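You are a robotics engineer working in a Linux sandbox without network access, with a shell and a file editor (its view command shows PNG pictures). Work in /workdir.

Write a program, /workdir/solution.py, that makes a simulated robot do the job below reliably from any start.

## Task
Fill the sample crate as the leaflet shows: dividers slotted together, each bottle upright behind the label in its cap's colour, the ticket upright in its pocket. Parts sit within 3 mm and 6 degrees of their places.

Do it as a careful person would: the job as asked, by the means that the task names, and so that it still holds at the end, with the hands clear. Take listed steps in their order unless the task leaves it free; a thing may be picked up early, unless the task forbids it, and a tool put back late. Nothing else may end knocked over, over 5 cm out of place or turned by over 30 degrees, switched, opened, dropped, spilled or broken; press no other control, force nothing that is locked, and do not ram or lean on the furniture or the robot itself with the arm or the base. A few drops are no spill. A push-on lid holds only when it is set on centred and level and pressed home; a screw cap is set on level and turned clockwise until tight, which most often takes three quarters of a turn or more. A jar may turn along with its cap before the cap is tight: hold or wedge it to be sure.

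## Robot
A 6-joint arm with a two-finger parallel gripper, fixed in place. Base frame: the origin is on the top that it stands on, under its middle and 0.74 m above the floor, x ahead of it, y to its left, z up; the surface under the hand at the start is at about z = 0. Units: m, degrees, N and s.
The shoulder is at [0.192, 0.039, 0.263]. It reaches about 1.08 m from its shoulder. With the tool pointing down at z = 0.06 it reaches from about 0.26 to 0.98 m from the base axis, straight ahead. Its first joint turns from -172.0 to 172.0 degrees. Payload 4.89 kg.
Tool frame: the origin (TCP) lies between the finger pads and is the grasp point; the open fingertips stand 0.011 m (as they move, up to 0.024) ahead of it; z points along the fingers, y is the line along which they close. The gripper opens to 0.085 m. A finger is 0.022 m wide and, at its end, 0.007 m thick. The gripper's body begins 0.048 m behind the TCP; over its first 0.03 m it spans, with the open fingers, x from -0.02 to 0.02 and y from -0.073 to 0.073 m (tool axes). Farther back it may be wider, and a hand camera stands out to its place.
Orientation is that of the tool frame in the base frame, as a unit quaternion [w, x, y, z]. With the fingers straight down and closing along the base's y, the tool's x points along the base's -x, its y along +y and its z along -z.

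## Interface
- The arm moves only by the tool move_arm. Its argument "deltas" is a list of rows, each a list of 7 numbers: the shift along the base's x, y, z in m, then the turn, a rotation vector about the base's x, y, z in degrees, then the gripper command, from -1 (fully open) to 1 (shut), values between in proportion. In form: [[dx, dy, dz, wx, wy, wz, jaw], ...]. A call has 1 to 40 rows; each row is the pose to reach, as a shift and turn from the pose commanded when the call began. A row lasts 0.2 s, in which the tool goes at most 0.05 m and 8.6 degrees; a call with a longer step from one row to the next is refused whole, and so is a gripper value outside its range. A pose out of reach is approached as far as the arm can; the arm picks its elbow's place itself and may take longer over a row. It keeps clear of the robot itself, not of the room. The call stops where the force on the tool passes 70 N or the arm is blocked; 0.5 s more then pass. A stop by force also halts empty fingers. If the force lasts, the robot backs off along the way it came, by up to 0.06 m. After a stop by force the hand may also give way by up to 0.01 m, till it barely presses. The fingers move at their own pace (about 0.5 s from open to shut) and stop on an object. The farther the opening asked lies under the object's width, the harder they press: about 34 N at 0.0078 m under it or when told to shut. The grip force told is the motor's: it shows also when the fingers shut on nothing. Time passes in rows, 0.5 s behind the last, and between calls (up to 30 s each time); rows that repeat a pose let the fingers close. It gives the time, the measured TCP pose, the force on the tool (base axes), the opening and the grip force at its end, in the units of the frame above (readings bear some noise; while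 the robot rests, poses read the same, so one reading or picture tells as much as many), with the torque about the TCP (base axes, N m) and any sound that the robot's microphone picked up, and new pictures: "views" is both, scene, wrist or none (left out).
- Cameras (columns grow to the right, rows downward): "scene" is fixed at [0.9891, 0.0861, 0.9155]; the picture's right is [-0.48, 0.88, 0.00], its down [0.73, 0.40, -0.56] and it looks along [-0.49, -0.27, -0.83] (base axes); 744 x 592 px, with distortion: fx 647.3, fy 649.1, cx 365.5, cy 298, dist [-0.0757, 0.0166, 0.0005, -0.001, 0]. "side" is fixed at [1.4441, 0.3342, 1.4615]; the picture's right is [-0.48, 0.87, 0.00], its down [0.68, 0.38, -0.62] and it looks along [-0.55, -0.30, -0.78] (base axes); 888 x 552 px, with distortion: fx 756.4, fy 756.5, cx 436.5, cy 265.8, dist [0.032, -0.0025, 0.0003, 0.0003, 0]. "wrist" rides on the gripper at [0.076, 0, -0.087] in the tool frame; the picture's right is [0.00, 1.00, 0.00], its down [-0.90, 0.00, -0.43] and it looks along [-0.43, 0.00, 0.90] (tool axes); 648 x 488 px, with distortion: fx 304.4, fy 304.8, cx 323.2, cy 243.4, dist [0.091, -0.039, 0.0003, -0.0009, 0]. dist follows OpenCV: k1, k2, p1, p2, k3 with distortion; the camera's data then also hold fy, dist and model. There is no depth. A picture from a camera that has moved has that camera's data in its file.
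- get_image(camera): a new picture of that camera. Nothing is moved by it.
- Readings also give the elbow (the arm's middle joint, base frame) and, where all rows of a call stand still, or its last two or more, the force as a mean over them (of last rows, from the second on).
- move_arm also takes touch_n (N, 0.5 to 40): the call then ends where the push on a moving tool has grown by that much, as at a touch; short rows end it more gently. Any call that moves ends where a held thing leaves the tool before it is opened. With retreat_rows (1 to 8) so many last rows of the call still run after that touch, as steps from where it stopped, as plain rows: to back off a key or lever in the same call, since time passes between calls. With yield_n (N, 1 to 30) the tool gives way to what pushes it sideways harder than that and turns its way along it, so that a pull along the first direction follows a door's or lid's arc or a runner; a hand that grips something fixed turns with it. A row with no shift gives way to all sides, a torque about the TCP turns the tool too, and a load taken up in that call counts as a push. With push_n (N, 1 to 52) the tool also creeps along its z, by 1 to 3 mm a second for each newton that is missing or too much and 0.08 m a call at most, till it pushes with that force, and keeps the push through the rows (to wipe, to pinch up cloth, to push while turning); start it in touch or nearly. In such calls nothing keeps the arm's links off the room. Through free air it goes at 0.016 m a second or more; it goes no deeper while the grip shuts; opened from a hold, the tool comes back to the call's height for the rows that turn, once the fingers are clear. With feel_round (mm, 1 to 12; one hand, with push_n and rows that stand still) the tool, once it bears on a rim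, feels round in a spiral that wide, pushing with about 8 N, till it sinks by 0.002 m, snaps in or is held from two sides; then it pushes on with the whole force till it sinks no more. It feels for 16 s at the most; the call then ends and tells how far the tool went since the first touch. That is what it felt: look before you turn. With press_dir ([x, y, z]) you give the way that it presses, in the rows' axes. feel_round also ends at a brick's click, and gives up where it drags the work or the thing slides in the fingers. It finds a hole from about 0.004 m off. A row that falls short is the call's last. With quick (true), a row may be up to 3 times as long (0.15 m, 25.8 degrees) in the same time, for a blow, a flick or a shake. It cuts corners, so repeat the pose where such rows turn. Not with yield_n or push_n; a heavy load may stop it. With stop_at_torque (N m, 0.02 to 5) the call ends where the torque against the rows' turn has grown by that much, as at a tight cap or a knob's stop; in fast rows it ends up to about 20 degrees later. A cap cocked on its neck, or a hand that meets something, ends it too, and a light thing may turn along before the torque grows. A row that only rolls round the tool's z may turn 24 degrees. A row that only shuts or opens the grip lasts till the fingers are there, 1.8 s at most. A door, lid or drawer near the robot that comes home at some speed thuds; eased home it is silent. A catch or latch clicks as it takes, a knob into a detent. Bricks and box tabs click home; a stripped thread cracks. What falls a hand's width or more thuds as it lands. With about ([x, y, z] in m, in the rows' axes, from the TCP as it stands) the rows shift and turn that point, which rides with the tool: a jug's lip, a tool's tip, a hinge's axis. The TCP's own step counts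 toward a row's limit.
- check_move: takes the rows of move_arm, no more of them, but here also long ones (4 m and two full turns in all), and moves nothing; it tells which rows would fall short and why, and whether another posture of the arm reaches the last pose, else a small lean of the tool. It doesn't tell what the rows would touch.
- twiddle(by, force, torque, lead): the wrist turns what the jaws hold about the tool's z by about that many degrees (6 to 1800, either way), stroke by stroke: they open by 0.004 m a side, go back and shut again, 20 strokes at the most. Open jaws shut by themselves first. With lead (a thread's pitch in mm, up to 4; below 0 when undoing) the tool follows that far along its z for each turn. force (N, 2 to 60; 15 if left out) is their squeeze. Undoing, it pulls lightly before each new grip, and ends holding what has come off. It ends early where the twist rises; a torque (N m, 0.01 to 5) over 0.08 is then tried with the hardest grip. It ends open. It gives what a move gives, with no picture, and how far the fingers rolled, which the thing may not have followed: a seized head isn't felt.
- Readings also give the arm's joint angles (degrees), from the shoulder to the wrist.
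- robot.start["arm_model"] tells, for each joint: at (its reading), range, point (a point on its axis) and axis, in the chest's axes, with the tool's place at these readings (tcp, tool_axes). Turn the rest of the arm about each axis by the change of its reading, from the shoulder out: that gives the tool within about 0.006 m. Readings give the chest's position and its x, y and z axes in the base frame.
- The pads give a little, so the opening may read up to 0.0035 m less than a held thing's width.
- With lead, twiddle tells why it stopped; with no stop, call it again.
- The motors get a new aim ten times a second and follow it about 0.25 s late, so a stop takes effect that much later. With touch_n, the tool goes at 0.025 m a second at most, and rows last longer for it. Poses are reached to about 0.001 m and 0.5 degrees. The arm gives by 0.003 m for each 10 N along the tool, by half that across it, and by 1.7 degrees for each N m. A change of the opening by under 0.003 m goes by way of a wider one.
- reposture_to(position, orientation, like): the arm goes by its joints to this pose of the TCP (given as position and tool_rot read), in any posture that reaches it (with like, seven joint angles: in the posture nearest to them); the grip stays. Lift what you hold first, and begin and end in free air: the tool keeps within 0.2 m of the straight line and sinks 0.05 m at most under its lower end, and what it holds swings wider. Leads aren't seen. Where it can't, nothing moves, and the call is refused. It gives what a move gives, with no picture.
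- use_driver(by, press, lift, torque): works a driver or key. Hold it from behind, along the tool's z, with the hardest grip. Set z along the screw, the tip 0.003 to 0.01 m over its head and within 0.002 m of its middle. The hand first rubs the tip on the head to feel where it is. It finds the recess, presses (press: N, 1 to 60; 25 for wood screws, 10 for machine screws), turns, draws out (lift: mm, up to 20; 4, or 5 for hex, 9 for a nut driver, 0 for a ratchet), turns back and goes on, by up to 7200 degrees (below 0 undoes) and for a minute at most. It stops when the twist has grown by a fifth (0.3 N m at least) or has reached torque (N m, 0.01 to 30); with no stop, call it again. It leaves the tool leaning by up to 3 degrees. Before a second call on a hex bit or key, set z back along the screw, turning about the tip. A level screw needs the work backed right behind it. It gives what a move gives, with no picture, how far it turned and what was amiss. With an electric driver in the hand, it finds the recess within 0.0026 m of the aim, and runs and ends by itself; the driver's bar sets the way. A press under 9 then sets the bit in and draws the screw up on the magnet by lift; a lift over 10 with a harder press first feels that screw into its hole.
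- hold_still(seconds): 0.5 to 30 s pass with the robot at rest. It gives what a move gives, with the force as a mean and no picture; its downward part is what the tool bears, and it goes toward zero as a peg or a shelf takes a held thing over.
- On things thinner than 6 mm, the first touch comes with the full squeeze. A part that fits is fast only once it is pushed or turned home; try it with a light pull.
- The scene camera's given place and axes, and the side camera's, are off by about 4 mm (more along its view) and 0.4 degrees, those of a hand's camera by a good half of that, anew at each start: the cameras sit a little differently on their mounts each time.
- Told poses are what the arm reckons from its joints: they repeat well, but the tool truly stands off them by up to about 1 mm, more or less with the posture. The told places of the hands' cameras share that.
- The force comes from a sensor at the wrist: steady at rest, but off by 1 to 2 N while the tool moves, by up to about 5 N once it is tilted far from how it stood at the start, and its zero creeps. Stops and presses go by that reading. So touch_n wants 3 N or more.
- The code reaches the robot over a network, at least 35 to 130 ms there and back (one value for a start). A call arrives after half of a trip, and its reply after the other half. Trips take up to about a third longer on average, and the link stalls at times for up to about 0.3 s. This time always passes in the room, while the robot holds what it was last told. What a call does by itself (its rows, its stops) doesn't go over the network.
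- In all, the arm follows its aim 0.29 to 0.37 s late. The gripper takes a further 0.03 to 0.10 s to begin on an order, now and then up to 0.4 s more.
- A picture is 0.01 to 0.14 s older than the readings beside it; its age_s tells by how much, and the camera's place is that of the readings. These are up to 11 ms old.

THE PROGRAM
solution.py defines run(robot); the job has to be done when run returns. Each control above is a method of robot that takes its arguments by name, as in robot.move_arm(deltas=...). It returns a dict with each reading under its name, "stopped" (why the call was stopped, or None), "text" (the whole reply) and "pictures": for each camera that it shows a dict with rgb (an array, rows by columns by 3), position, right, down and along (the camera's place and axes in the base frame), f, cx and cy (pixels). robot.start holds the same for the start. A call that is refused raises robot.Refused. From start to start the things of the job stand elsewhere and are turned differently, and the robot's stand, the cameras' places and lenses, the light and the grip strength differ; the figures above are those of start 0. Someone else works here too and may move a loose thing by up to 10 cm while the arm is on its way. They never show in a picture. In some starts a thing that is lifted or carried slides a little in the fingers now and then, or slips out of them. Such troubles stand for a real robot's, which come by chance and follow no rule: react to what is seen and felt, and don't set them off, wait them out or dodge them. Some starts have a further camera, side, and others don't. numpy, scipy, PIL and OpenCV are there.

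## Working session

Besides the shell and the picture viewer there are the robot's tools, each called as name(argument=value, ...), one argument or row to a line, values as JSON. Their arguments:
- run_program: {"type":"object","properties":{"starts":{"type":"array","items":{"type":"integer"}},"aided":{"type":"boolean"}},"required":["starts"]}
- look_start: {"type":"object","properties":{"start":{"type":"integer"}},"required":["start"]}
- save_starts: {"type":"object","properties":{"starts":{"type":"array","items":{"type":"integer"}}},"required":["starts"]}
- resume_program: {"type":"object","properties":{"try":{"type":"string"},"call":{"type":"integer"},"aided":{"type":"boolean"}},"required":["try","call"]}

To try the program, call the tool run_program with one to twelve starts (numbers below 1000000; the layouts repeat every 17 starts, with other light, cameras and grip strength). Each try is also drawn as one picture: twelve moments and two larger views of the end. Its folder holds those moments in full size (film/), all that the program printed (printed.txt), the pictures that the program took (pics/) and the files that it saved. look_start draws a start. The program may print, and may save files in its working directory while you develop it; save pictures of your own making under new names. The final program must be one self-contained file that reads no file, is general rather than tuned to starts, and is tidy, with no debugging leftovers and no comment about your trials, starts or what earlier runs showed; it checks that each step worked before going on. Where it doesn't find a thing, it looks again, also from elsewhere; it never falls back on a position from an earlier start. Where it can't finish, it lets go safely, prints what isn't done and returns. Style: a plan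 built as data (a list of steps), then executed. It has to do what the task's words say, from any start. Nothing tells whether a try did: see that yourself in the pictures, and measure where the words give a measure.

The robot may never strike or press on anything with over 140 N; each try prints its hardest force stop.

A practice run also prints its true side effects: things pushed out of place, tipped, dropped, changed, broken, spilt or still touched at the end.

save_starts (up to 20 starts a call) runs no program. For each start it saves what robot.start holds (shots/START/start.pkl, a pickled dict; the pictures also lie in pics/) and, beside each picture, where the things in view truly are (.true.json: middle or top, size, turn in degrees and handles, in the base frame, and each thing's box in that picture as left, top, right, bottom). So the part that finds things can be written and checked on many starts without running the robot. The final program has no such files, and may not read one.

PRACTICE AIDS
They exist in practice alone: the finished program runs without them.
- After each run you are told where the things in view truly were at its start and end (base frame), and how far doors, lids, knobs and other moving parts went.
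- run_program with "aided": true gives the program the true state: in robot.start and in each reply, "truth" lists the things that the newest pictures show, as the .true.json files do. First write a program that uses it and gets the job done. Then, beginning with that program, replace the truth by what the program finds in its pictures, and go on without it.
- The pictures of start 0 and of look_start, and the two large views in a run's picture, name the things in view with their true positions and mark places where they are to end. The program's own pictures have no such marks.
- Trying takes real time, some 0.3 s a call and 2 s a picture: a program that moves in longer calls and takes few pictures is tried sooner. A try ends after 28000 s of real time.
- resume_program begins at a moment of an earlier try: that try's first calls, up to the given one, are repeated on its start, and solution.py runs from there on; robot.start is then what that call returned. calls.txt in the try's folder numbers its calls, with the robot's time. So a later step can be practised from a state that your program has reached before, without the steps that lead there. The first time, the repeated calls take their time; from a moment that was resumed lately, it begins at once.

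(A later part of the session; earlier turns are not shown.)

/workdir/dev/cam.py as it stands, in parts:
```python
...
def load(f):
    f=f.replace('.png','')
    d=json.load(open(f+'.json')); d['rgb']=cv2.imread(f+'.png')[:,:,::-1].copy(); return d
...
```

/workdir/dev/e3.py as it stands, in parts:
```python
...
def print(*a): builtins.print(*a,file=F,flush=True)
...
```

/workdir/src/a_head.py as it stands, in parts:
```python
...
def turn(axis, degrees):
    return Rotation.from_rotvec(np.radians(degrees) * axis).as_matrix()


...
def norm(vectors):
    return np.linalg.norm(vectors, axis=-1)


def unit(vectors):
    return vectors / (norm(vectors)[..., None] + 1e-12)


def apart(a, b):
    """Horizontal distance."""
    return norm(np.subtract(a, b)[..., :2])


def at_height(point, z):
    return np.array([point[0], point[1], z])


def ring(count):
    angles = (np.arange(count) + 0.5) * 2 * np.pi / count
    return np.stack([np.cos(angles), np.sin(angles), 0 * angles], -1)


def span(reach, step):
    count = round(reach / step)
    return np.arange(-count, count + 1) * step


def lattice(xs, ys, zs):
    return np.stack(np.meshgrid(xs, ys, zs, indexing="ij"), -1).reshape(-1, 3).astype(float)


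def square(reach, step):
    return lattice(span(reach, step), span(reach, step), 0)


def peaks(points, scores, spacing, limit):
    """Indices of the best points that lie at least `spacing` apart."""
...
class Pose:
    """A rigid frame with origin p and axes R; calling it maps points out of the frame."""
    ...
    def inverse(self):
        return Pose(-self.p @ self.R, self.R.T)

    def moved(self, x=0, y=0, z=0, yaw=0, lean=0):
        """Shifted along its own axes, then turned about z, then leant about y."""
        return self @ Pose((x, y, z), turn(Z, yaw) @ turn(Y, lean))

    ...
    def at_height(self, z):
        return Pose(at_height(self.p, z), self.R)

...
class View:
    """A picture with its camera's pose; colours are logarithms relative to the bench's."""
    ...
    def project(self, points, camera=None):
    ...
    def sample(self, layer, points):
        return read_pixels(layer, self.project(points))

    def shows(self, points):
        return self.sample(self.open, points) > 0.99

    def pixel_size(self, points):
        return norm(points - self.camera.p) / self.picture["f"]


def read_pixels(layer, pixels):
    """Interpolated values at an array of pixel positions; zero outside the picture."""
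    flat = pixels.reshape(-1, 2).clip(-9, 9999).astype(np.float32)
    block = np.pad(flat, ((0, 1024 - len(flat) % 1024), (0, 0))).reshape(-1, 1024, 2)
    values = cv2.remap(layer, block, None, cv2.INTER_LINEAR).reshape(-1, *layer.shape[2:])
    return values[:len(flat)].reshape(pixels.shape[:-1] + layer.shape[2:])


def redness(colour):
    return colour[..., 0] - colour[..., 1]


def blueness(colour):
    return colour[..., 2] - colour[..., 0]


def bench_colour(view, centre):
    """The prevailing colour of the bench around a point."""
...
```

View /workdir/v/a.png

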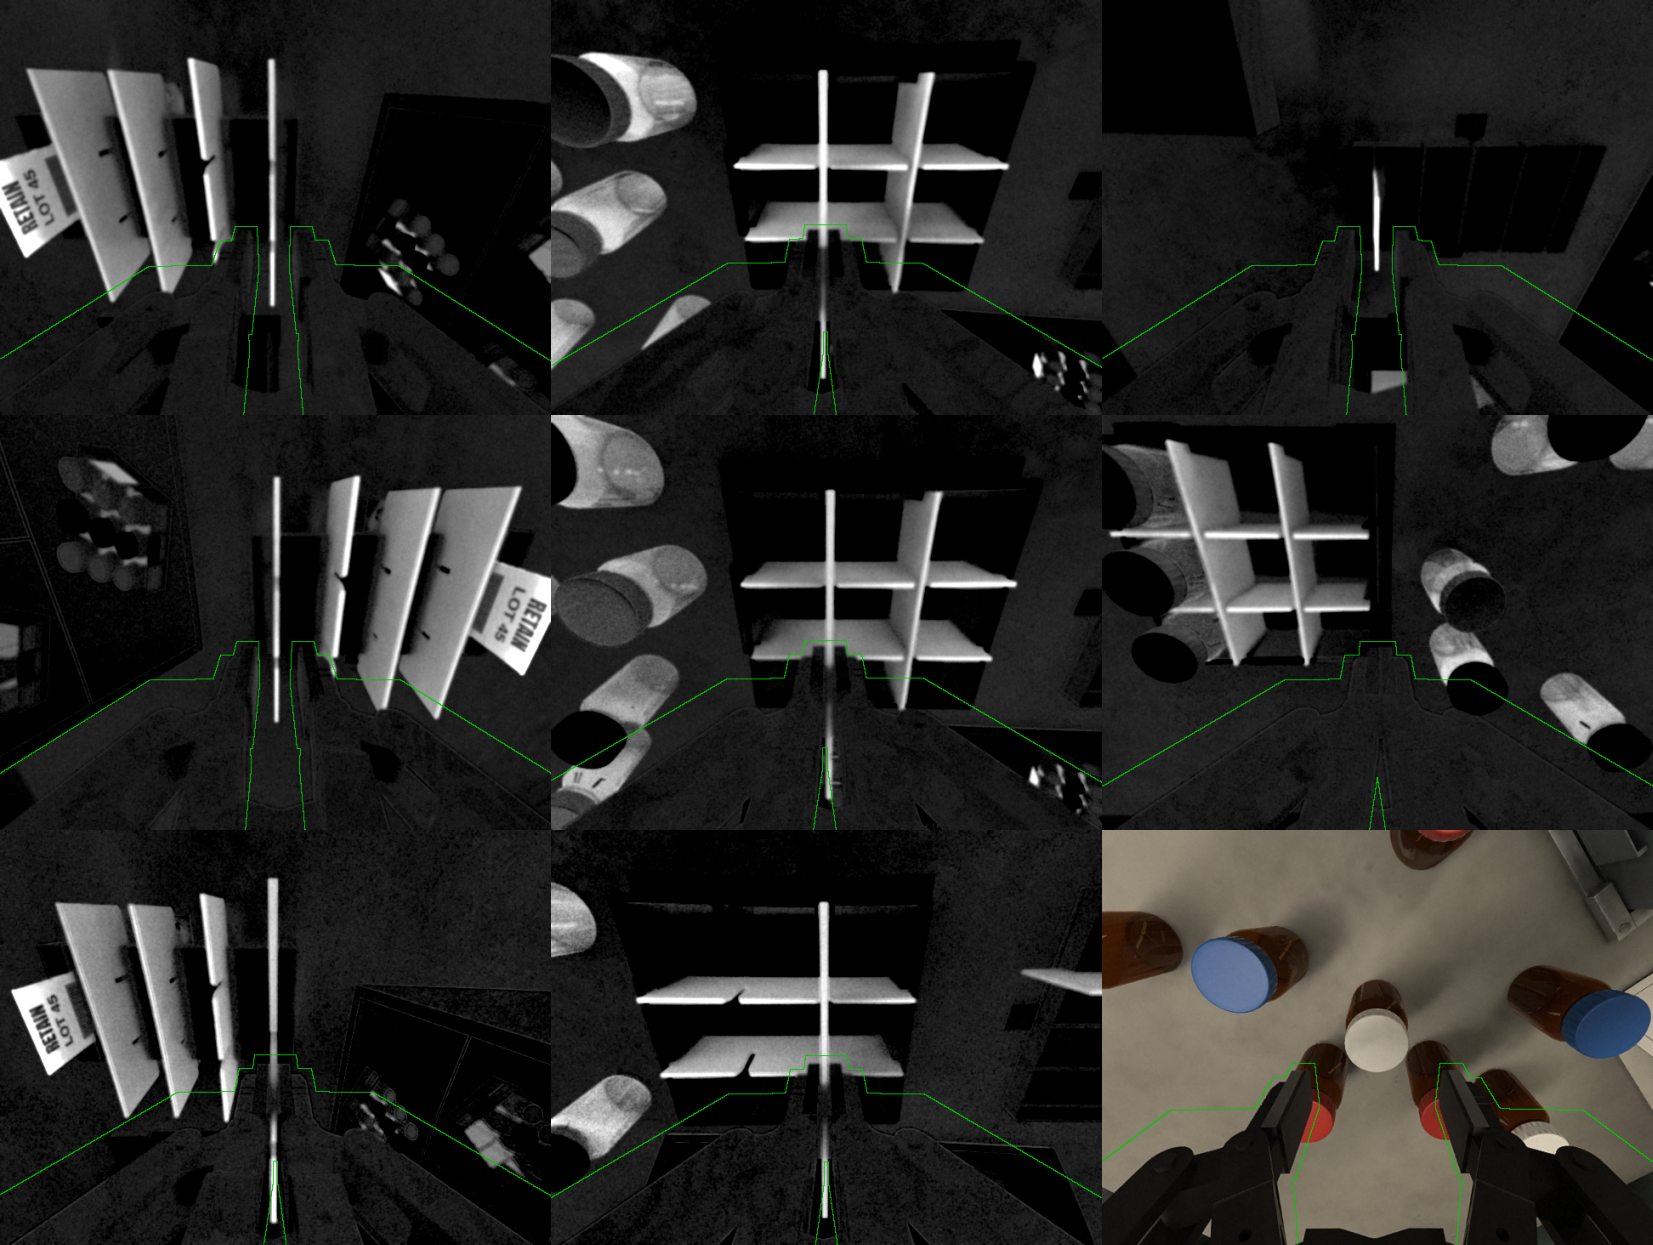

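```bash
cd /workdir; cat > src/c_parts.py <<'E'
# ---------------------------------------------------------------- dividers and ticket


def card_layer(view, part):
    """How strongly each pixel has the tan of a divider or the yellow of the ticket."""
    red, green, blue = np.moveaxis(np.exp(view.colour), -1, 0)
    too_red = 1.5 * np.maximum(0, red - 1.35 * green)
    if part is TICKET:
        return np.maximum(0, np.minimum(red, green) - 1.35 * blue - too_red)
    return np.maximum(0, np.minimum(red - blue, 2.2 * (green - blue)) - too_red)


def card_patches(view, part, centre):
    """Rough places, best first, where the bench holds something of a plate's colour."""
    points = at_height(centre, part.top - 0.015) + square(0.55, 0.01)
    shown = view.sample(card_layer(view, part), points[:, None] + square(part.length / 3, 0.006))
    rating = (shown > 0.12).mean(1) * (1 - apart(points, centre))
    return [points[i] for i in peaks(points, rating, 0.15, 4) if rating[i] > 0.01]


def trace_plate(view, part, guess, stretch=None, reach=0.005):
    """The guess moved onto the middle line of a plate's top edge, or None if there is no such edge."""
    along = np.arange(*(stretch or (-part.length / 2, part.length / 2)), 0.001)
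    across = span(reach + part.width, 0.0001)
    strip = view.sample(card_layer(view, part), guess(lattice(along, across, 0)))
    strip = uniform_filter1d(strip.reshape(len(along), -1), 3, axis=0)
    slope = 10 * gaussian_filter1d(strip, 4, axis=1, order=1)
    half = round(part.width / 0.0002)
    rise, fall = np.roll(slope, half, 1).clip(0), (-np.roll(slope, -half, 1)).clip(0)
    ridge = np.sqrt(rise * fall) * (abs(across) <= reach)
    middle, clear = across[ridge.argmax(1)], ridge.max(1) > 0.015
    line = (0, np.median(middle))
    for tolerance in (0.003, 0.001, 0.0005):
        on_line = clear & (abs(middle - np.polyval(line, along)) < tolerance)
        if on_line.mean() < 0.4:
            return None
        line = np.polyfit(along[on_line], middle[on_line], 1)
    return guess.moved(y=line[1], yaw=np.degrees(line[0]))


def plate_end(view, part, edge, expected, reach):
    """Where along a traced edge the plate ends, near the expected x; None if it does not."""
    along = expected + np.sign(expected) * span(reach + 0.002, 0.0001)
    strip = view.sample(card_layer(view, part), edge(lattice(along, span(0.0005, 0.0005), 0)))
    profile = strip.reshape(len(along), -1).mean(1)
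    blur = max(4.0, view.pixel_size(edge((expected, 0, 0))) / 0.0001)
    drop = -blur * gaussian_filter1d(profile, blur, order=1, mode="nearest")[20:-20]
    return along[20 + drop.argmax()] if drop.max() > 0.02 else None


def measure_plate(view, part, guess):
    """Exact pose of a standing plate near the guess, or None if none of this length is there."""
    edge = trace_plate(view, part, guess)
    if edge is None:
        return None
    ends = [plate_end(view, part, edge, side * part.length / 2, 0.015) for side in (-1, 1)]
    if None in ends or abs(ends[1] - ends[0] - part.length) > 0.005:
        return None
    nearer = int(edge.inverse()(view.camera.p)[0] > 0)
    return edge.moved(x=ends[nearer] - (nearer - 0.5) * part.length)


def find_plates(view, part, centre):
    """Poses of the standing plates of one kind around a point."""
    along, across = span(0.2, 0.005), span(0.2, 0.001)
    grid = lattice(along, across, 0).reshape(len(along), -1, 3)
    layer, found = card_layer(view, part), []
    for yaw in np.arange(0, 180, 1.5):
        points = Pose(at_height(centre, part.top), turn(Z, yaw))(grid)
        top = view.sample(layer, points)
        ridge = np.tanh(15 * (top - np.maximum(np.roll(top, 4, 1), np.roll(top, -4, 1)))).clip(0)
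        rating = uniform_filter1d(ridge, round(part.length / 0.005), axis=0, mode="constant")
        best, lines = rating.argmax(0), np.arange(len(across))
        found.append(np.c_[points[best, lines], np.full(len(across), yaw), rating[best, lines]])
    found = np.vstack(found)
    found = found[found[:, 4] > 0.35]
    poses = [measure_plate(view, part, Pose(found[i, :3], turn(Z, found[i, 3])))
             for i in peaks(found[:, :3], found[:, 4], 0.02, 10)]
    return [pose for pose in poses if pose]


# ---------------------------------------------------------------- bottles


def cap_masks(view):
    red, blue = redness(view.colour), blueness(view.colour)
    yellow = view.colour[..., 1] - view.colour[..., 2]
    masks = {
        "red": (red > 0.35) & (yellow < 0.4 * red - 0.02) & (view.colour[..., 0] > -1.3),
        "blue": (blue > 0.45) & (view.colour[..., 2] > -1.3),
        "white": (abs(red) < 0.08) & (abs(blue) < 0.14) & (view.light > 0.3),
    }
    return {name: mask.astype(np.float32) for name, mask in masks.items()}


def amber_mask(view):
    red, yellow = redness(view.colour), view.colour[..., 1] - view.colour[..., 2]
    return ((red > 0.22) & (yellow > 0.25 * red) & (view.light < 0.55)).astype(np.float32)


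def cap_outline(view, tops):
    """For upright caps with these tops: the share of each outline that shows a colour step."""
    spokes = ring(24)
    facing = ((view.camera.p - tops[:, None]) * spokes).sum(-1) > CAP_RADIUS
    points = tops[:, None] + CAP_RADIUS * spokes - CAP_HEIGHT * Z * facing[..., None]
    pixels = view.project(points)
    along = unit(view.project(points + 1e-4 * np.cross(spokes, Z)) - pixels)
    normal = 1.3 * along[..., ::-1] * (-1, 1)
    step = norm(read_pixels(view.colour, pixels + normal) - read_pixels(view.colour, pixels - normal))
    shown = read_pixels(view.open, pixels) > 0.99
    return (shown * step / (step + 0.15)).sum(1) / np.maximum(shown.sum(1), 18)


def amber_below(view, amber, tops):
    """For upright bottles with these tops: the share of the body's near side that looks amber."""
    toward = unit((view.camera.p - tops) * (1, 1, 0))
    points = [tops + 0.021 * toward @ turn(Z, angle) - drop * Z
              for angle in (-35, 0, 35) for drop in (0.035, 0.055, 0.08)]
    return view.sample(amber, np.array(points)).mean(0)


def find_bottles(view, centre, reach):
    """(colour, middle of the cap's top) of the upright bottles around a point."""
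    grid = at_height(centre, BOTTLE_HEIGHT) + square(reach, 0.004)
    grid, amber = grid[view.shows(grid)], amber_mask(view)
    disc, found = np.vstack([0.008 * ring(4), 0.015 * ring(12)]), []
    for colour, mask in cap_masks(view).items():
        tops = grid[view.sample(mask, grid) > 0.5]
        tops = tops[amber_below(view, amber, tops) > 0.2]
        tops = tops[view.sample(mask, tops[:, None] + disc).mean(1) > 0.85]
        tops = (tops[:, None] + square(0.0013, 0.0013)).reshape(-1, 3)
        for i in peaks(tops, cap_outline(view, tops), 0.012, 20):
            near = tops[i] + square(0.0015, 0.0003)
            rating = cap_outline(view, near)
            found.append((rating.max(), colour, near[rating.argmax()]))
    if not found:
        return []
    ratings, colours, tops = map(np.array, zip(*found))
    return [(str(colours[i]), tops[i], ratings[i]) for i in peaks(tops, ratings, 0.042, 20) if ratings[i] > 0.45]


E
cat > dev/lib.py <<'E'
import pickle,json,glob,time,sys
exec(''.join(open(f).read() for f in sorted(glob.glob('src/*.py'))))
def hand(r):
    q=r['tool_rot']; return Pose(r['position'],Rotation.from_quat([*q[1:],q[0]]).as_matrix()@np.diag([1.,-1,-1]))
def shot(s):
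    st=pickle.load(open(f'shots/{s}/start.pkl','rb'))
    T={f.split('_')[-1].split('.')[0]:(lambda j: j if isinstance(j,list) else j.get('things',j))(json.load(open(f))) for f in glob.glob(f'shots/{s}/pics/*.true.json')}
    tk=[t for t in sum(T.values(),[]) if 'ticket' in t['name']][0]
    return st,T,Pose(at_height(tk['centre'],0),turn(Z,tk['yaw'])).moved(.26,.069)
np.set_printoptions(suppress=True,linewidth=200)
E
cat > dev/u3.py <<'E'
from lib import *
def ev(F,T,v,tol):
    B=[t for t in T if 'capped' in t['name'] and abs(t['centre'][2]-.044)<.002]; hit=[];miss=[];err=[]; used=set()
    for t in {tuple(t['centre']):t for t in B}.values():
        top=at_height(t['centre'],.088)
        m=[i for i,f in enumerate(F) if f[0] in t['name'] and apart(f[1],top)<tol]
        if m: hit.append(F[m[0]][2]); used.add(m[0]); err.append(F[m[0]][1]-top)
        elif v.shows(top+.025*ring(8)).all(): miss.append((t['name'][:3],*v.project(top).astype(int).tolist()))
    return hit,miss,[(f[0][:3],round(float(f[2]),2),*v.project(f[1]).astype(int).tolist()) for i,f in enumerate(F) if i not in used],err
if sys.argv[1]=='f':
  for s in range(17):
    st,T,C=shot(s)
    for c,p in st['pictures'].items():
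        if c=='wrist': continue
        v=View(p,bench=bench_colour(View(p),C.p)); t=time.time(); F=find_bottles(v,C.p,.6); t=time.time()-t
        h,m,fp,e=ev(F,sum(T.values(),[]),v,.03)
        print(s,c,len(h),np.round(sorted(h)[:2],2),m,fp,np.round(np.std(e,0)[:2]*1000,1))
else:
  for d in sorted(glob.glob('runs/00[56]_*')):
    L=pickle.load(open(d+'/log.pkl','rb')); H=[];M=[];FP=[]
    b=bench_colour(View(L[0][1]['pictures']['wrist'],hand=hand(L[0][1])),L[0][1]['position'])
    C=shot(int(d.split('start')[1]))[2]
    for i,(tag,r) in enumerate(L):
        if tag.split()[0] in BOTTLES:
            v=View(r['pictures']['wrist'],bench=b,hand=hand(r),gap=r['finger_gap']); t=time.time()
            F=[f for f in find_bottles(v,r['position'],.3) if apart(f[1],C.p)>.1]; t=time.time()-t
            h,m,fp,e=ev(F,r['truth'],v,.015); H+=h; M+=[(i,*x) for x in m]; FP+=[(i,*x) for x in fp]
    print(d[5:],len(H),np.round(sorted(H)[:3],2),M,FP,round(t,1))
E
python dev/u3.py f; python dev/u3.py w
```

```text
0 scene 9 [0.81 0.84] [] [('whi', 0.51, 432, 173), ('whi', 0.48, 448, 219), ('whi', 0.47, 394, 166), ('whi', 0.47, 294, 154)] [1.2 0.9]
0 side 9 [0.83 0.86] [] [('whi', 0.54, 496, 220), ('whi', 0.53, 457, 183), ('whi', 0.52, 487, 189), ('whi', 0.51, 485, 265)] [2.  0.9]
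1 scene 9 [0.83 0.84] [] [('whi', 0.6, 482, 367), ('whi', 0.53, 438, 328)] [0.4 0.4]
1 side 9 [0.84 0.85] [] [('whi', 0.68, 513, 323), ('whi', 0.64, 437, 332), ('whi', 0.62, 440, 360), ('whi', 0.56, 483, 301), ('whi', 0.54, 472, 339)] [0.8 1. ]
2 scene 9 [0.84 0.85] [] [('whi', 0.57, 467, 196), ('whi', 0.51, 361, 215), ('whi', 0.48, 412, 205)] [0.8 0.9]
2 side 9 [0.83 0.84] [] [('whi', 0.74, 466, 221), ('whi', 0.67, 532, 192)] [1.7 0.8]
3 scene 9 [0.83 0.84] [] [('whi', 0.49, 477, 280), ('whi', 0.48, 346, 197), ('whi', 0.47, 380, 231)] [0.8 1.3]
3 side 9 [0.83 0.84] [] [('whi', 0.58, 415, 203), ('whi', 0.54, 513, 257)] [1.3 1. ]
4 scene 9 [0.83 0.84] [] [('whi', 0.71, 345, 161), ('whi', 0.68, 322, 195), ('whi', 0.61, 456, 199), ('whi', 0.52, 379, 181)] [1.6 1.3]
4 side 9 [0.83 0.83] [] [('whi', 0.68, 403, 204), ('whi', 0.64, 435, 193), ('whi', 0.64, 499, 203)] [1.3 1. ]
5 scene 9 [0.82 0.83] [] [('whi', 0.56, 300, 235), ('whi', 0.52, 407, 226)] [0.8 1.1]
5 side 9 [0.83 0.84] [] [('whi', 0.67, 396, 238), ('whi', 0.61, 469, 272)] [1.5 0.9]
6 scene 9 [0.83 0.84] [] [('whi', 0.71, 412, 202), ('whi', 0.53, 365, 198), ('whi', 0.49, 375, 157)] [1.  1.4]
6 side 9 [0.84 0.84] [] [('whi', 0.75, 461, 203), ('whi', 0.7, 458, 178), ('whi', 0.62, 438, 173)] [0.8 1.3]
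7 scene 9 [0.83 0.83] [] [('whi', 0.66, 285, 181), ('whi', 0.56, 419, 181), ('whi', 0.53, 447, 176), ('whi', 0.5, 326, 201)] [1.3 0.9]
7 side 9 [0.81 0.84] [] [('whi', 0.67, 472, 228), ('whi', 0.58, 542, 235), ('whi', 0.58, 488, 252)] [1.2 0.7]
8 scene 9 [0.86 0.87] [] [('whi', 0.65, 464, 338), ('whi', 0.59, 351, 336)] [0.9 1.6]
8 side 9 [0.85 0.86] [] [('whi', 0.57, 443, 307), ('whi', 0.5, 567, 258), ('whi', 0.49, 512, 302), ('whi', 0.46, 644, 274), ('whi', 0.46, 612, 302)] [0.3 0.8]
9 scene 9 [0.84 0.84] [] [('whi', 0.55, 503, 444), ('whi', 0.5, 360, 372), ('whi', 0.47, 525, 336)] [0.9 1.5]
9 side 9 [0.85 0.86] [] [('whi', 0.66, 527, 300), ('whi', 0.62, 524, 282), ('whi', 0.56, 559, 328), ('whi', 0.55, 421, 328)] [1.5 0.9]
10 scene 6 [0.83 0.84] [('blu', 511, 272), ('blu', 452, 249), ('red', 454, 198)] [('whi', 0.64, 437, 243)] [1.3 1. ]
10 side 6 [0.85 0.85] [('blu', 540, 252), ('blu', 500, 236), ('red', 503, 198)] [('whi', 0.73, 535, 244)] [1.6 1.4]
11 scene 9 [0.83 0.84] [] [('whi', 0.58, 494, 188), ('whi', 0.53, 466, 176), ('whi', 0.51, 452, 163)] [0.7 0.8]
11 side 9 [0.81 0.83] [] [('whi', 0.74, 404, 201), ('whi', 0.56, 508, 187), ('whi', 0.55, 471, 255), ('whi', 0.54, 415, 173), ('whi', 0.52, 539, 203)] [0.8 0.8]
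12 scene 9 [0.84 0.84] [] [('whi', 0.54, 373, 355), ('whi', 0.49, 422, 333)] [0.7 0.6]
12 side 9 [0.85 0.86] [] [('whi', 0.52, 504, 301)] [0.8 0.5]
13 scene 9 [0.81 0.82] [] [('whi', 0.53, 472, 321), ('whi', 0.52, 364, 366), ('whi', 0.47, 492, 361)] [1.5 0.9]
13 side 9 [0.85 0.86] [] [('whi', 0.75, 491, 315), ('whi', 0.63, 522, 291), ('whi', 0.57, 405, 308)] [0.9 1.2]
14 scene 9 [0.82 0.85] [] [('whi', 0.63, 329, 216), ('whi', 0.56, 389, 217), ('whi', 0.49, 423, 174), ('whi', 0.48, 286, 205)] [0.8 1.1]
14 side 9 [0.85 0.85] [] [('whi', 0.61, 414, 214), ('whi', 0.59, 459, 213), ('whi', 0.54, 431, 213), ('whi', 0.54, 485, 183)] [1.3 1.4]
15 scene 8 [0.85 0.86] [('red', 428, 187)] [('whi', 0.66, 437, 255), ('whi', 0.61, 346, 231), ('whi', 0.59, 362, 198), ('whi', 0.55, 453, 305), ('whi', 0.52, 482, 260)] [0.8 1.3]
15 side 9 [0.83 0.83] [] [('whi', 0.61, 634, 350), ('whi', 0.57, 596, 335), ('whi', 0.48, 481, 334), ('whi', 0.46, 575, 284)] [0.4 0.7]
16 scene 9 [0.85 0.85] [] [('whi', 0.49, 437, 304), ('whi', 0.46, 466, 277)] [0.5 0.4]
16 side 9 [0.84 0.85] [] [] [1.3 0.5]
005_start1 24 [0.59 0.71 0.74] [] [(16, 'whi', 0.45, 496, 315), (19, 'red', 0.59, 249, 452), (19, 'red', 0.49, 413, 442), (26, 'whi', 0.56, 243, 440), (30, 'whi', 0.55, 283, 439), (34, 'whi', 0.5, 401, 438), (34, 'whi', 0.47, 331, 447), (37, 'whi', 0.46, 377, 356)] 0.0
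005_start12 17 [0.57 0.62 0.71] [] [(16, 'blu', 0.54, 618, 299), (16, 'blu', 0.53, 39, 243), (33, 'whi', 0.49, 316, 446)] 0.0
005_start14 22 [0.62 0.66 0.66] [(16, 'blu', 303, 433)] [(16, 'blu', 0.7, 304, 416), (16, 'whi', 0.49, 465, 285), (16, 'whi', 0.49, 380, 406), (16, 'whi', 0.47, 253, 391), (19, 'whi', 0.48, 70, 324), (33, 'whi', 0.53, 264, 394), (41, 'whi', 0.46, 373, 344)] 0.0
005_start3 28 [0.53 0.58 0.72] [] [(16, 'whi', 0.6, 337, 446)] 0.0
005_start5 19 [0.55 0.76 0.81] [] [(16, 'whi', 0.57, 314, 449), (16, 'whi', 0.48, 400, 449), (19, 'red', 0.56, 24, 310)] 0.0
005_start8 18 [0.73 0.76 0.82] [] [] 0.0
006_start10 15 [0.66 0.67 0.68] [] [(8, 'whi', 0.57, 329, 438), (8, 'whi', 0.47, 394, 427), (14, 'whi', 0.61, 589, 306)] 0.0
006_start11 17 [0.58 0.75 0.81] [] [(8, 'whi', 0.48, 373, 420), (8, 'whi', 0.48, 321, 439), (8, 'whi', 0.48, 375, 340), (20, 'whi', 0.47, 275, 428)] 0.0
006_start13 14 [0.66 0.68 0.71] [] [(8, 'whi', 0.53, 570, 166), (8, 'whi', 0.47, 383, 393)] 0.0
006_start2 16 [0.58 0.66 0.71] [] [(8, 'whi', 0.57, 377, 433), (8, 'whi', 0.54, 381, 362), (8, 'whi', 0.48, 279, 433), (14, 'blu', 0.58, 618, 167), (20, 'whi', 0.49, 235, 412)] 0.0
006_start4 16 [0.48 0.61 0.62] [] [(8, 'whi', 0.55, 355, 441), (8, 'whi', 0.55, 611, 278), (8, 'whi', 0.47, 289, 440), (8, 'whi', 0.46, 378, 337)] 0.0
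006_start6 17 [0.69 0.73 0.74] [(8, 'whi', 548, 281)] [(11, 'whi', 0.56, 238, 443)] 0.0
006_start7 15 [0.52 0.79 0.8 ] [] [(12, 'whi', 0.47, 63, 323)] 0.0
006_start9 17 [0.54 0.57 0.6 ] [] [] 0.0
```

```bash
cd /workdir; ls runs/006_start10 runs/006_start10/pics | head -24 | tr '\n' ' '; ls runs/006_start10/pics | wc -l; head -5 runs/006_start10/calls.txt | cut -c1-200; grep -h "thud" runs/00*/log.txt | cut -c1-220; grep -h -B1 -A1 "left the tool" runs/006_start7/log.txt runs/006_start6/log.txt | cut -c1-220; grep -n -i "check_move" dev/*.py | cut -c1-250; grep -h -o "would fall short.\{0,400\}" runs/*/printed.txt | head -2
cat > dev/u4.py <<'E'
from lib import *
ims=[]
for d in sorted(glob.glob('runs/00[56]_*')):
    L=pickle.load(open(d+'/log.pkl','rb'))
    b=bench_colour(View(L[0][1]['pictures']['wrist'],hand=hand(L[0][1])),L[0][1]['position'])
    for tag,r in L[-5:]:
        tk=[t for t in r['truth'] if 'ticket' in t['name']]
        if tag in('near','lift') and tk and r['finger_gap']<.002 and hand(r).inverse()(tk[0]['centre'])[0]>0.02:
            v=View(r['pictures']['wrist'],bench=b)
            P=hand(r)(lattice(np.arange(.075,.01,-.0002),span(.005,.0002),-.01)).reshape(-1,51,3)
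            im=v.sample(r['pictures']['wrist']['rgb'],P)[:,:,::-1]
            l=(v.sample(card_layer(v,TICKET),P)*600).clip(0,255).astype(np.uint8)
            ims+=[im,cv2.cvtColor(l,cv2.COLOR_GRAY2BGR)]
cv2.imwrite('v/a.png',np.hstack(ims[:28]))
E
python dev/u4.py
```

```text
runs/006_start10: calls.txt film film.png log.pkl log.txt pics printed.txt solution.py t  runs/006_start10/pics: 000_scene.json 000_scene.png 000_side.json 000_side.png 000_wrist.json 000_wrist.png 007_wrist.json 007_wrist.png 010_wrist.json 010_wrist.png 019_wrist.json 019_wrist.png 66
1 1.3 s move_arm
2 3.5 s move_arm
3 5.9 s move_arm
4 7.1 s move_arm
5 8.2 s move_arm
110.2 carry [ 202.3 -335.4  -26.9] [-0.19 -0.17 -0.18] 0.0 32.6 [1.2, 0.3, 0.7] [-0.02, 0.17, 0.01] stopped in row 2: the held thing left the tool; the commanded pose is  {'heard': 'thud'} ('blue-capped bottle', [65.7, 8
25.6 lift [-0.7  0.5 -0.3] [ 0.   -0.11  0.  ] 0.0 26.1 [-0.5, -1.1, 0.2] [0.17, -0.09, -0.02]   ('long divider', [-0.5, -0.5, 113.7], 0)
26.5 carry [259.2 -76.    4.4] [0. 0. 0.] 0.0 26.2 [-1.2, -0.1, 0.7] [0.0, -0.17, -0.01] stopped in row 1: the held thing left the tool; the commanded pose is   
28.6 near [-0.2  0.1 -0.2] [-0.11 -0.34  0.  ] 0.0 26.0 [-0.2, -0.6, 0.0] [0.08, -0.04, 0.01]   ('sample crate', [3.4, -26.4, 100.8], 0)
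--
185.1 grip [0.2 0.4 0. ] [0.11 0.11 0.  ] 0.0016 31.1 [-0.3, 2.1, 0.1] [0.15, -0.04, -0.03]   
187.2 lift [-0.4 -0.6 -4.4] [-0.23  0.23  0.  ] 0.0 29.6 [0.2, -0.3, 0.6] [0.04, 0.03, -0.01] stopped in row 6: the held thing left the tool; the commanded pose is   ('lot ticket', [18.0, 2.2, 145.7], 3)
190.1 carry [-0.   0.3 -0.2] [-0.   -0.32 -0.16] 0.0 29.9 [0.4, -0.5, -0.6] [0.08, 0.07, -0.01]   
```

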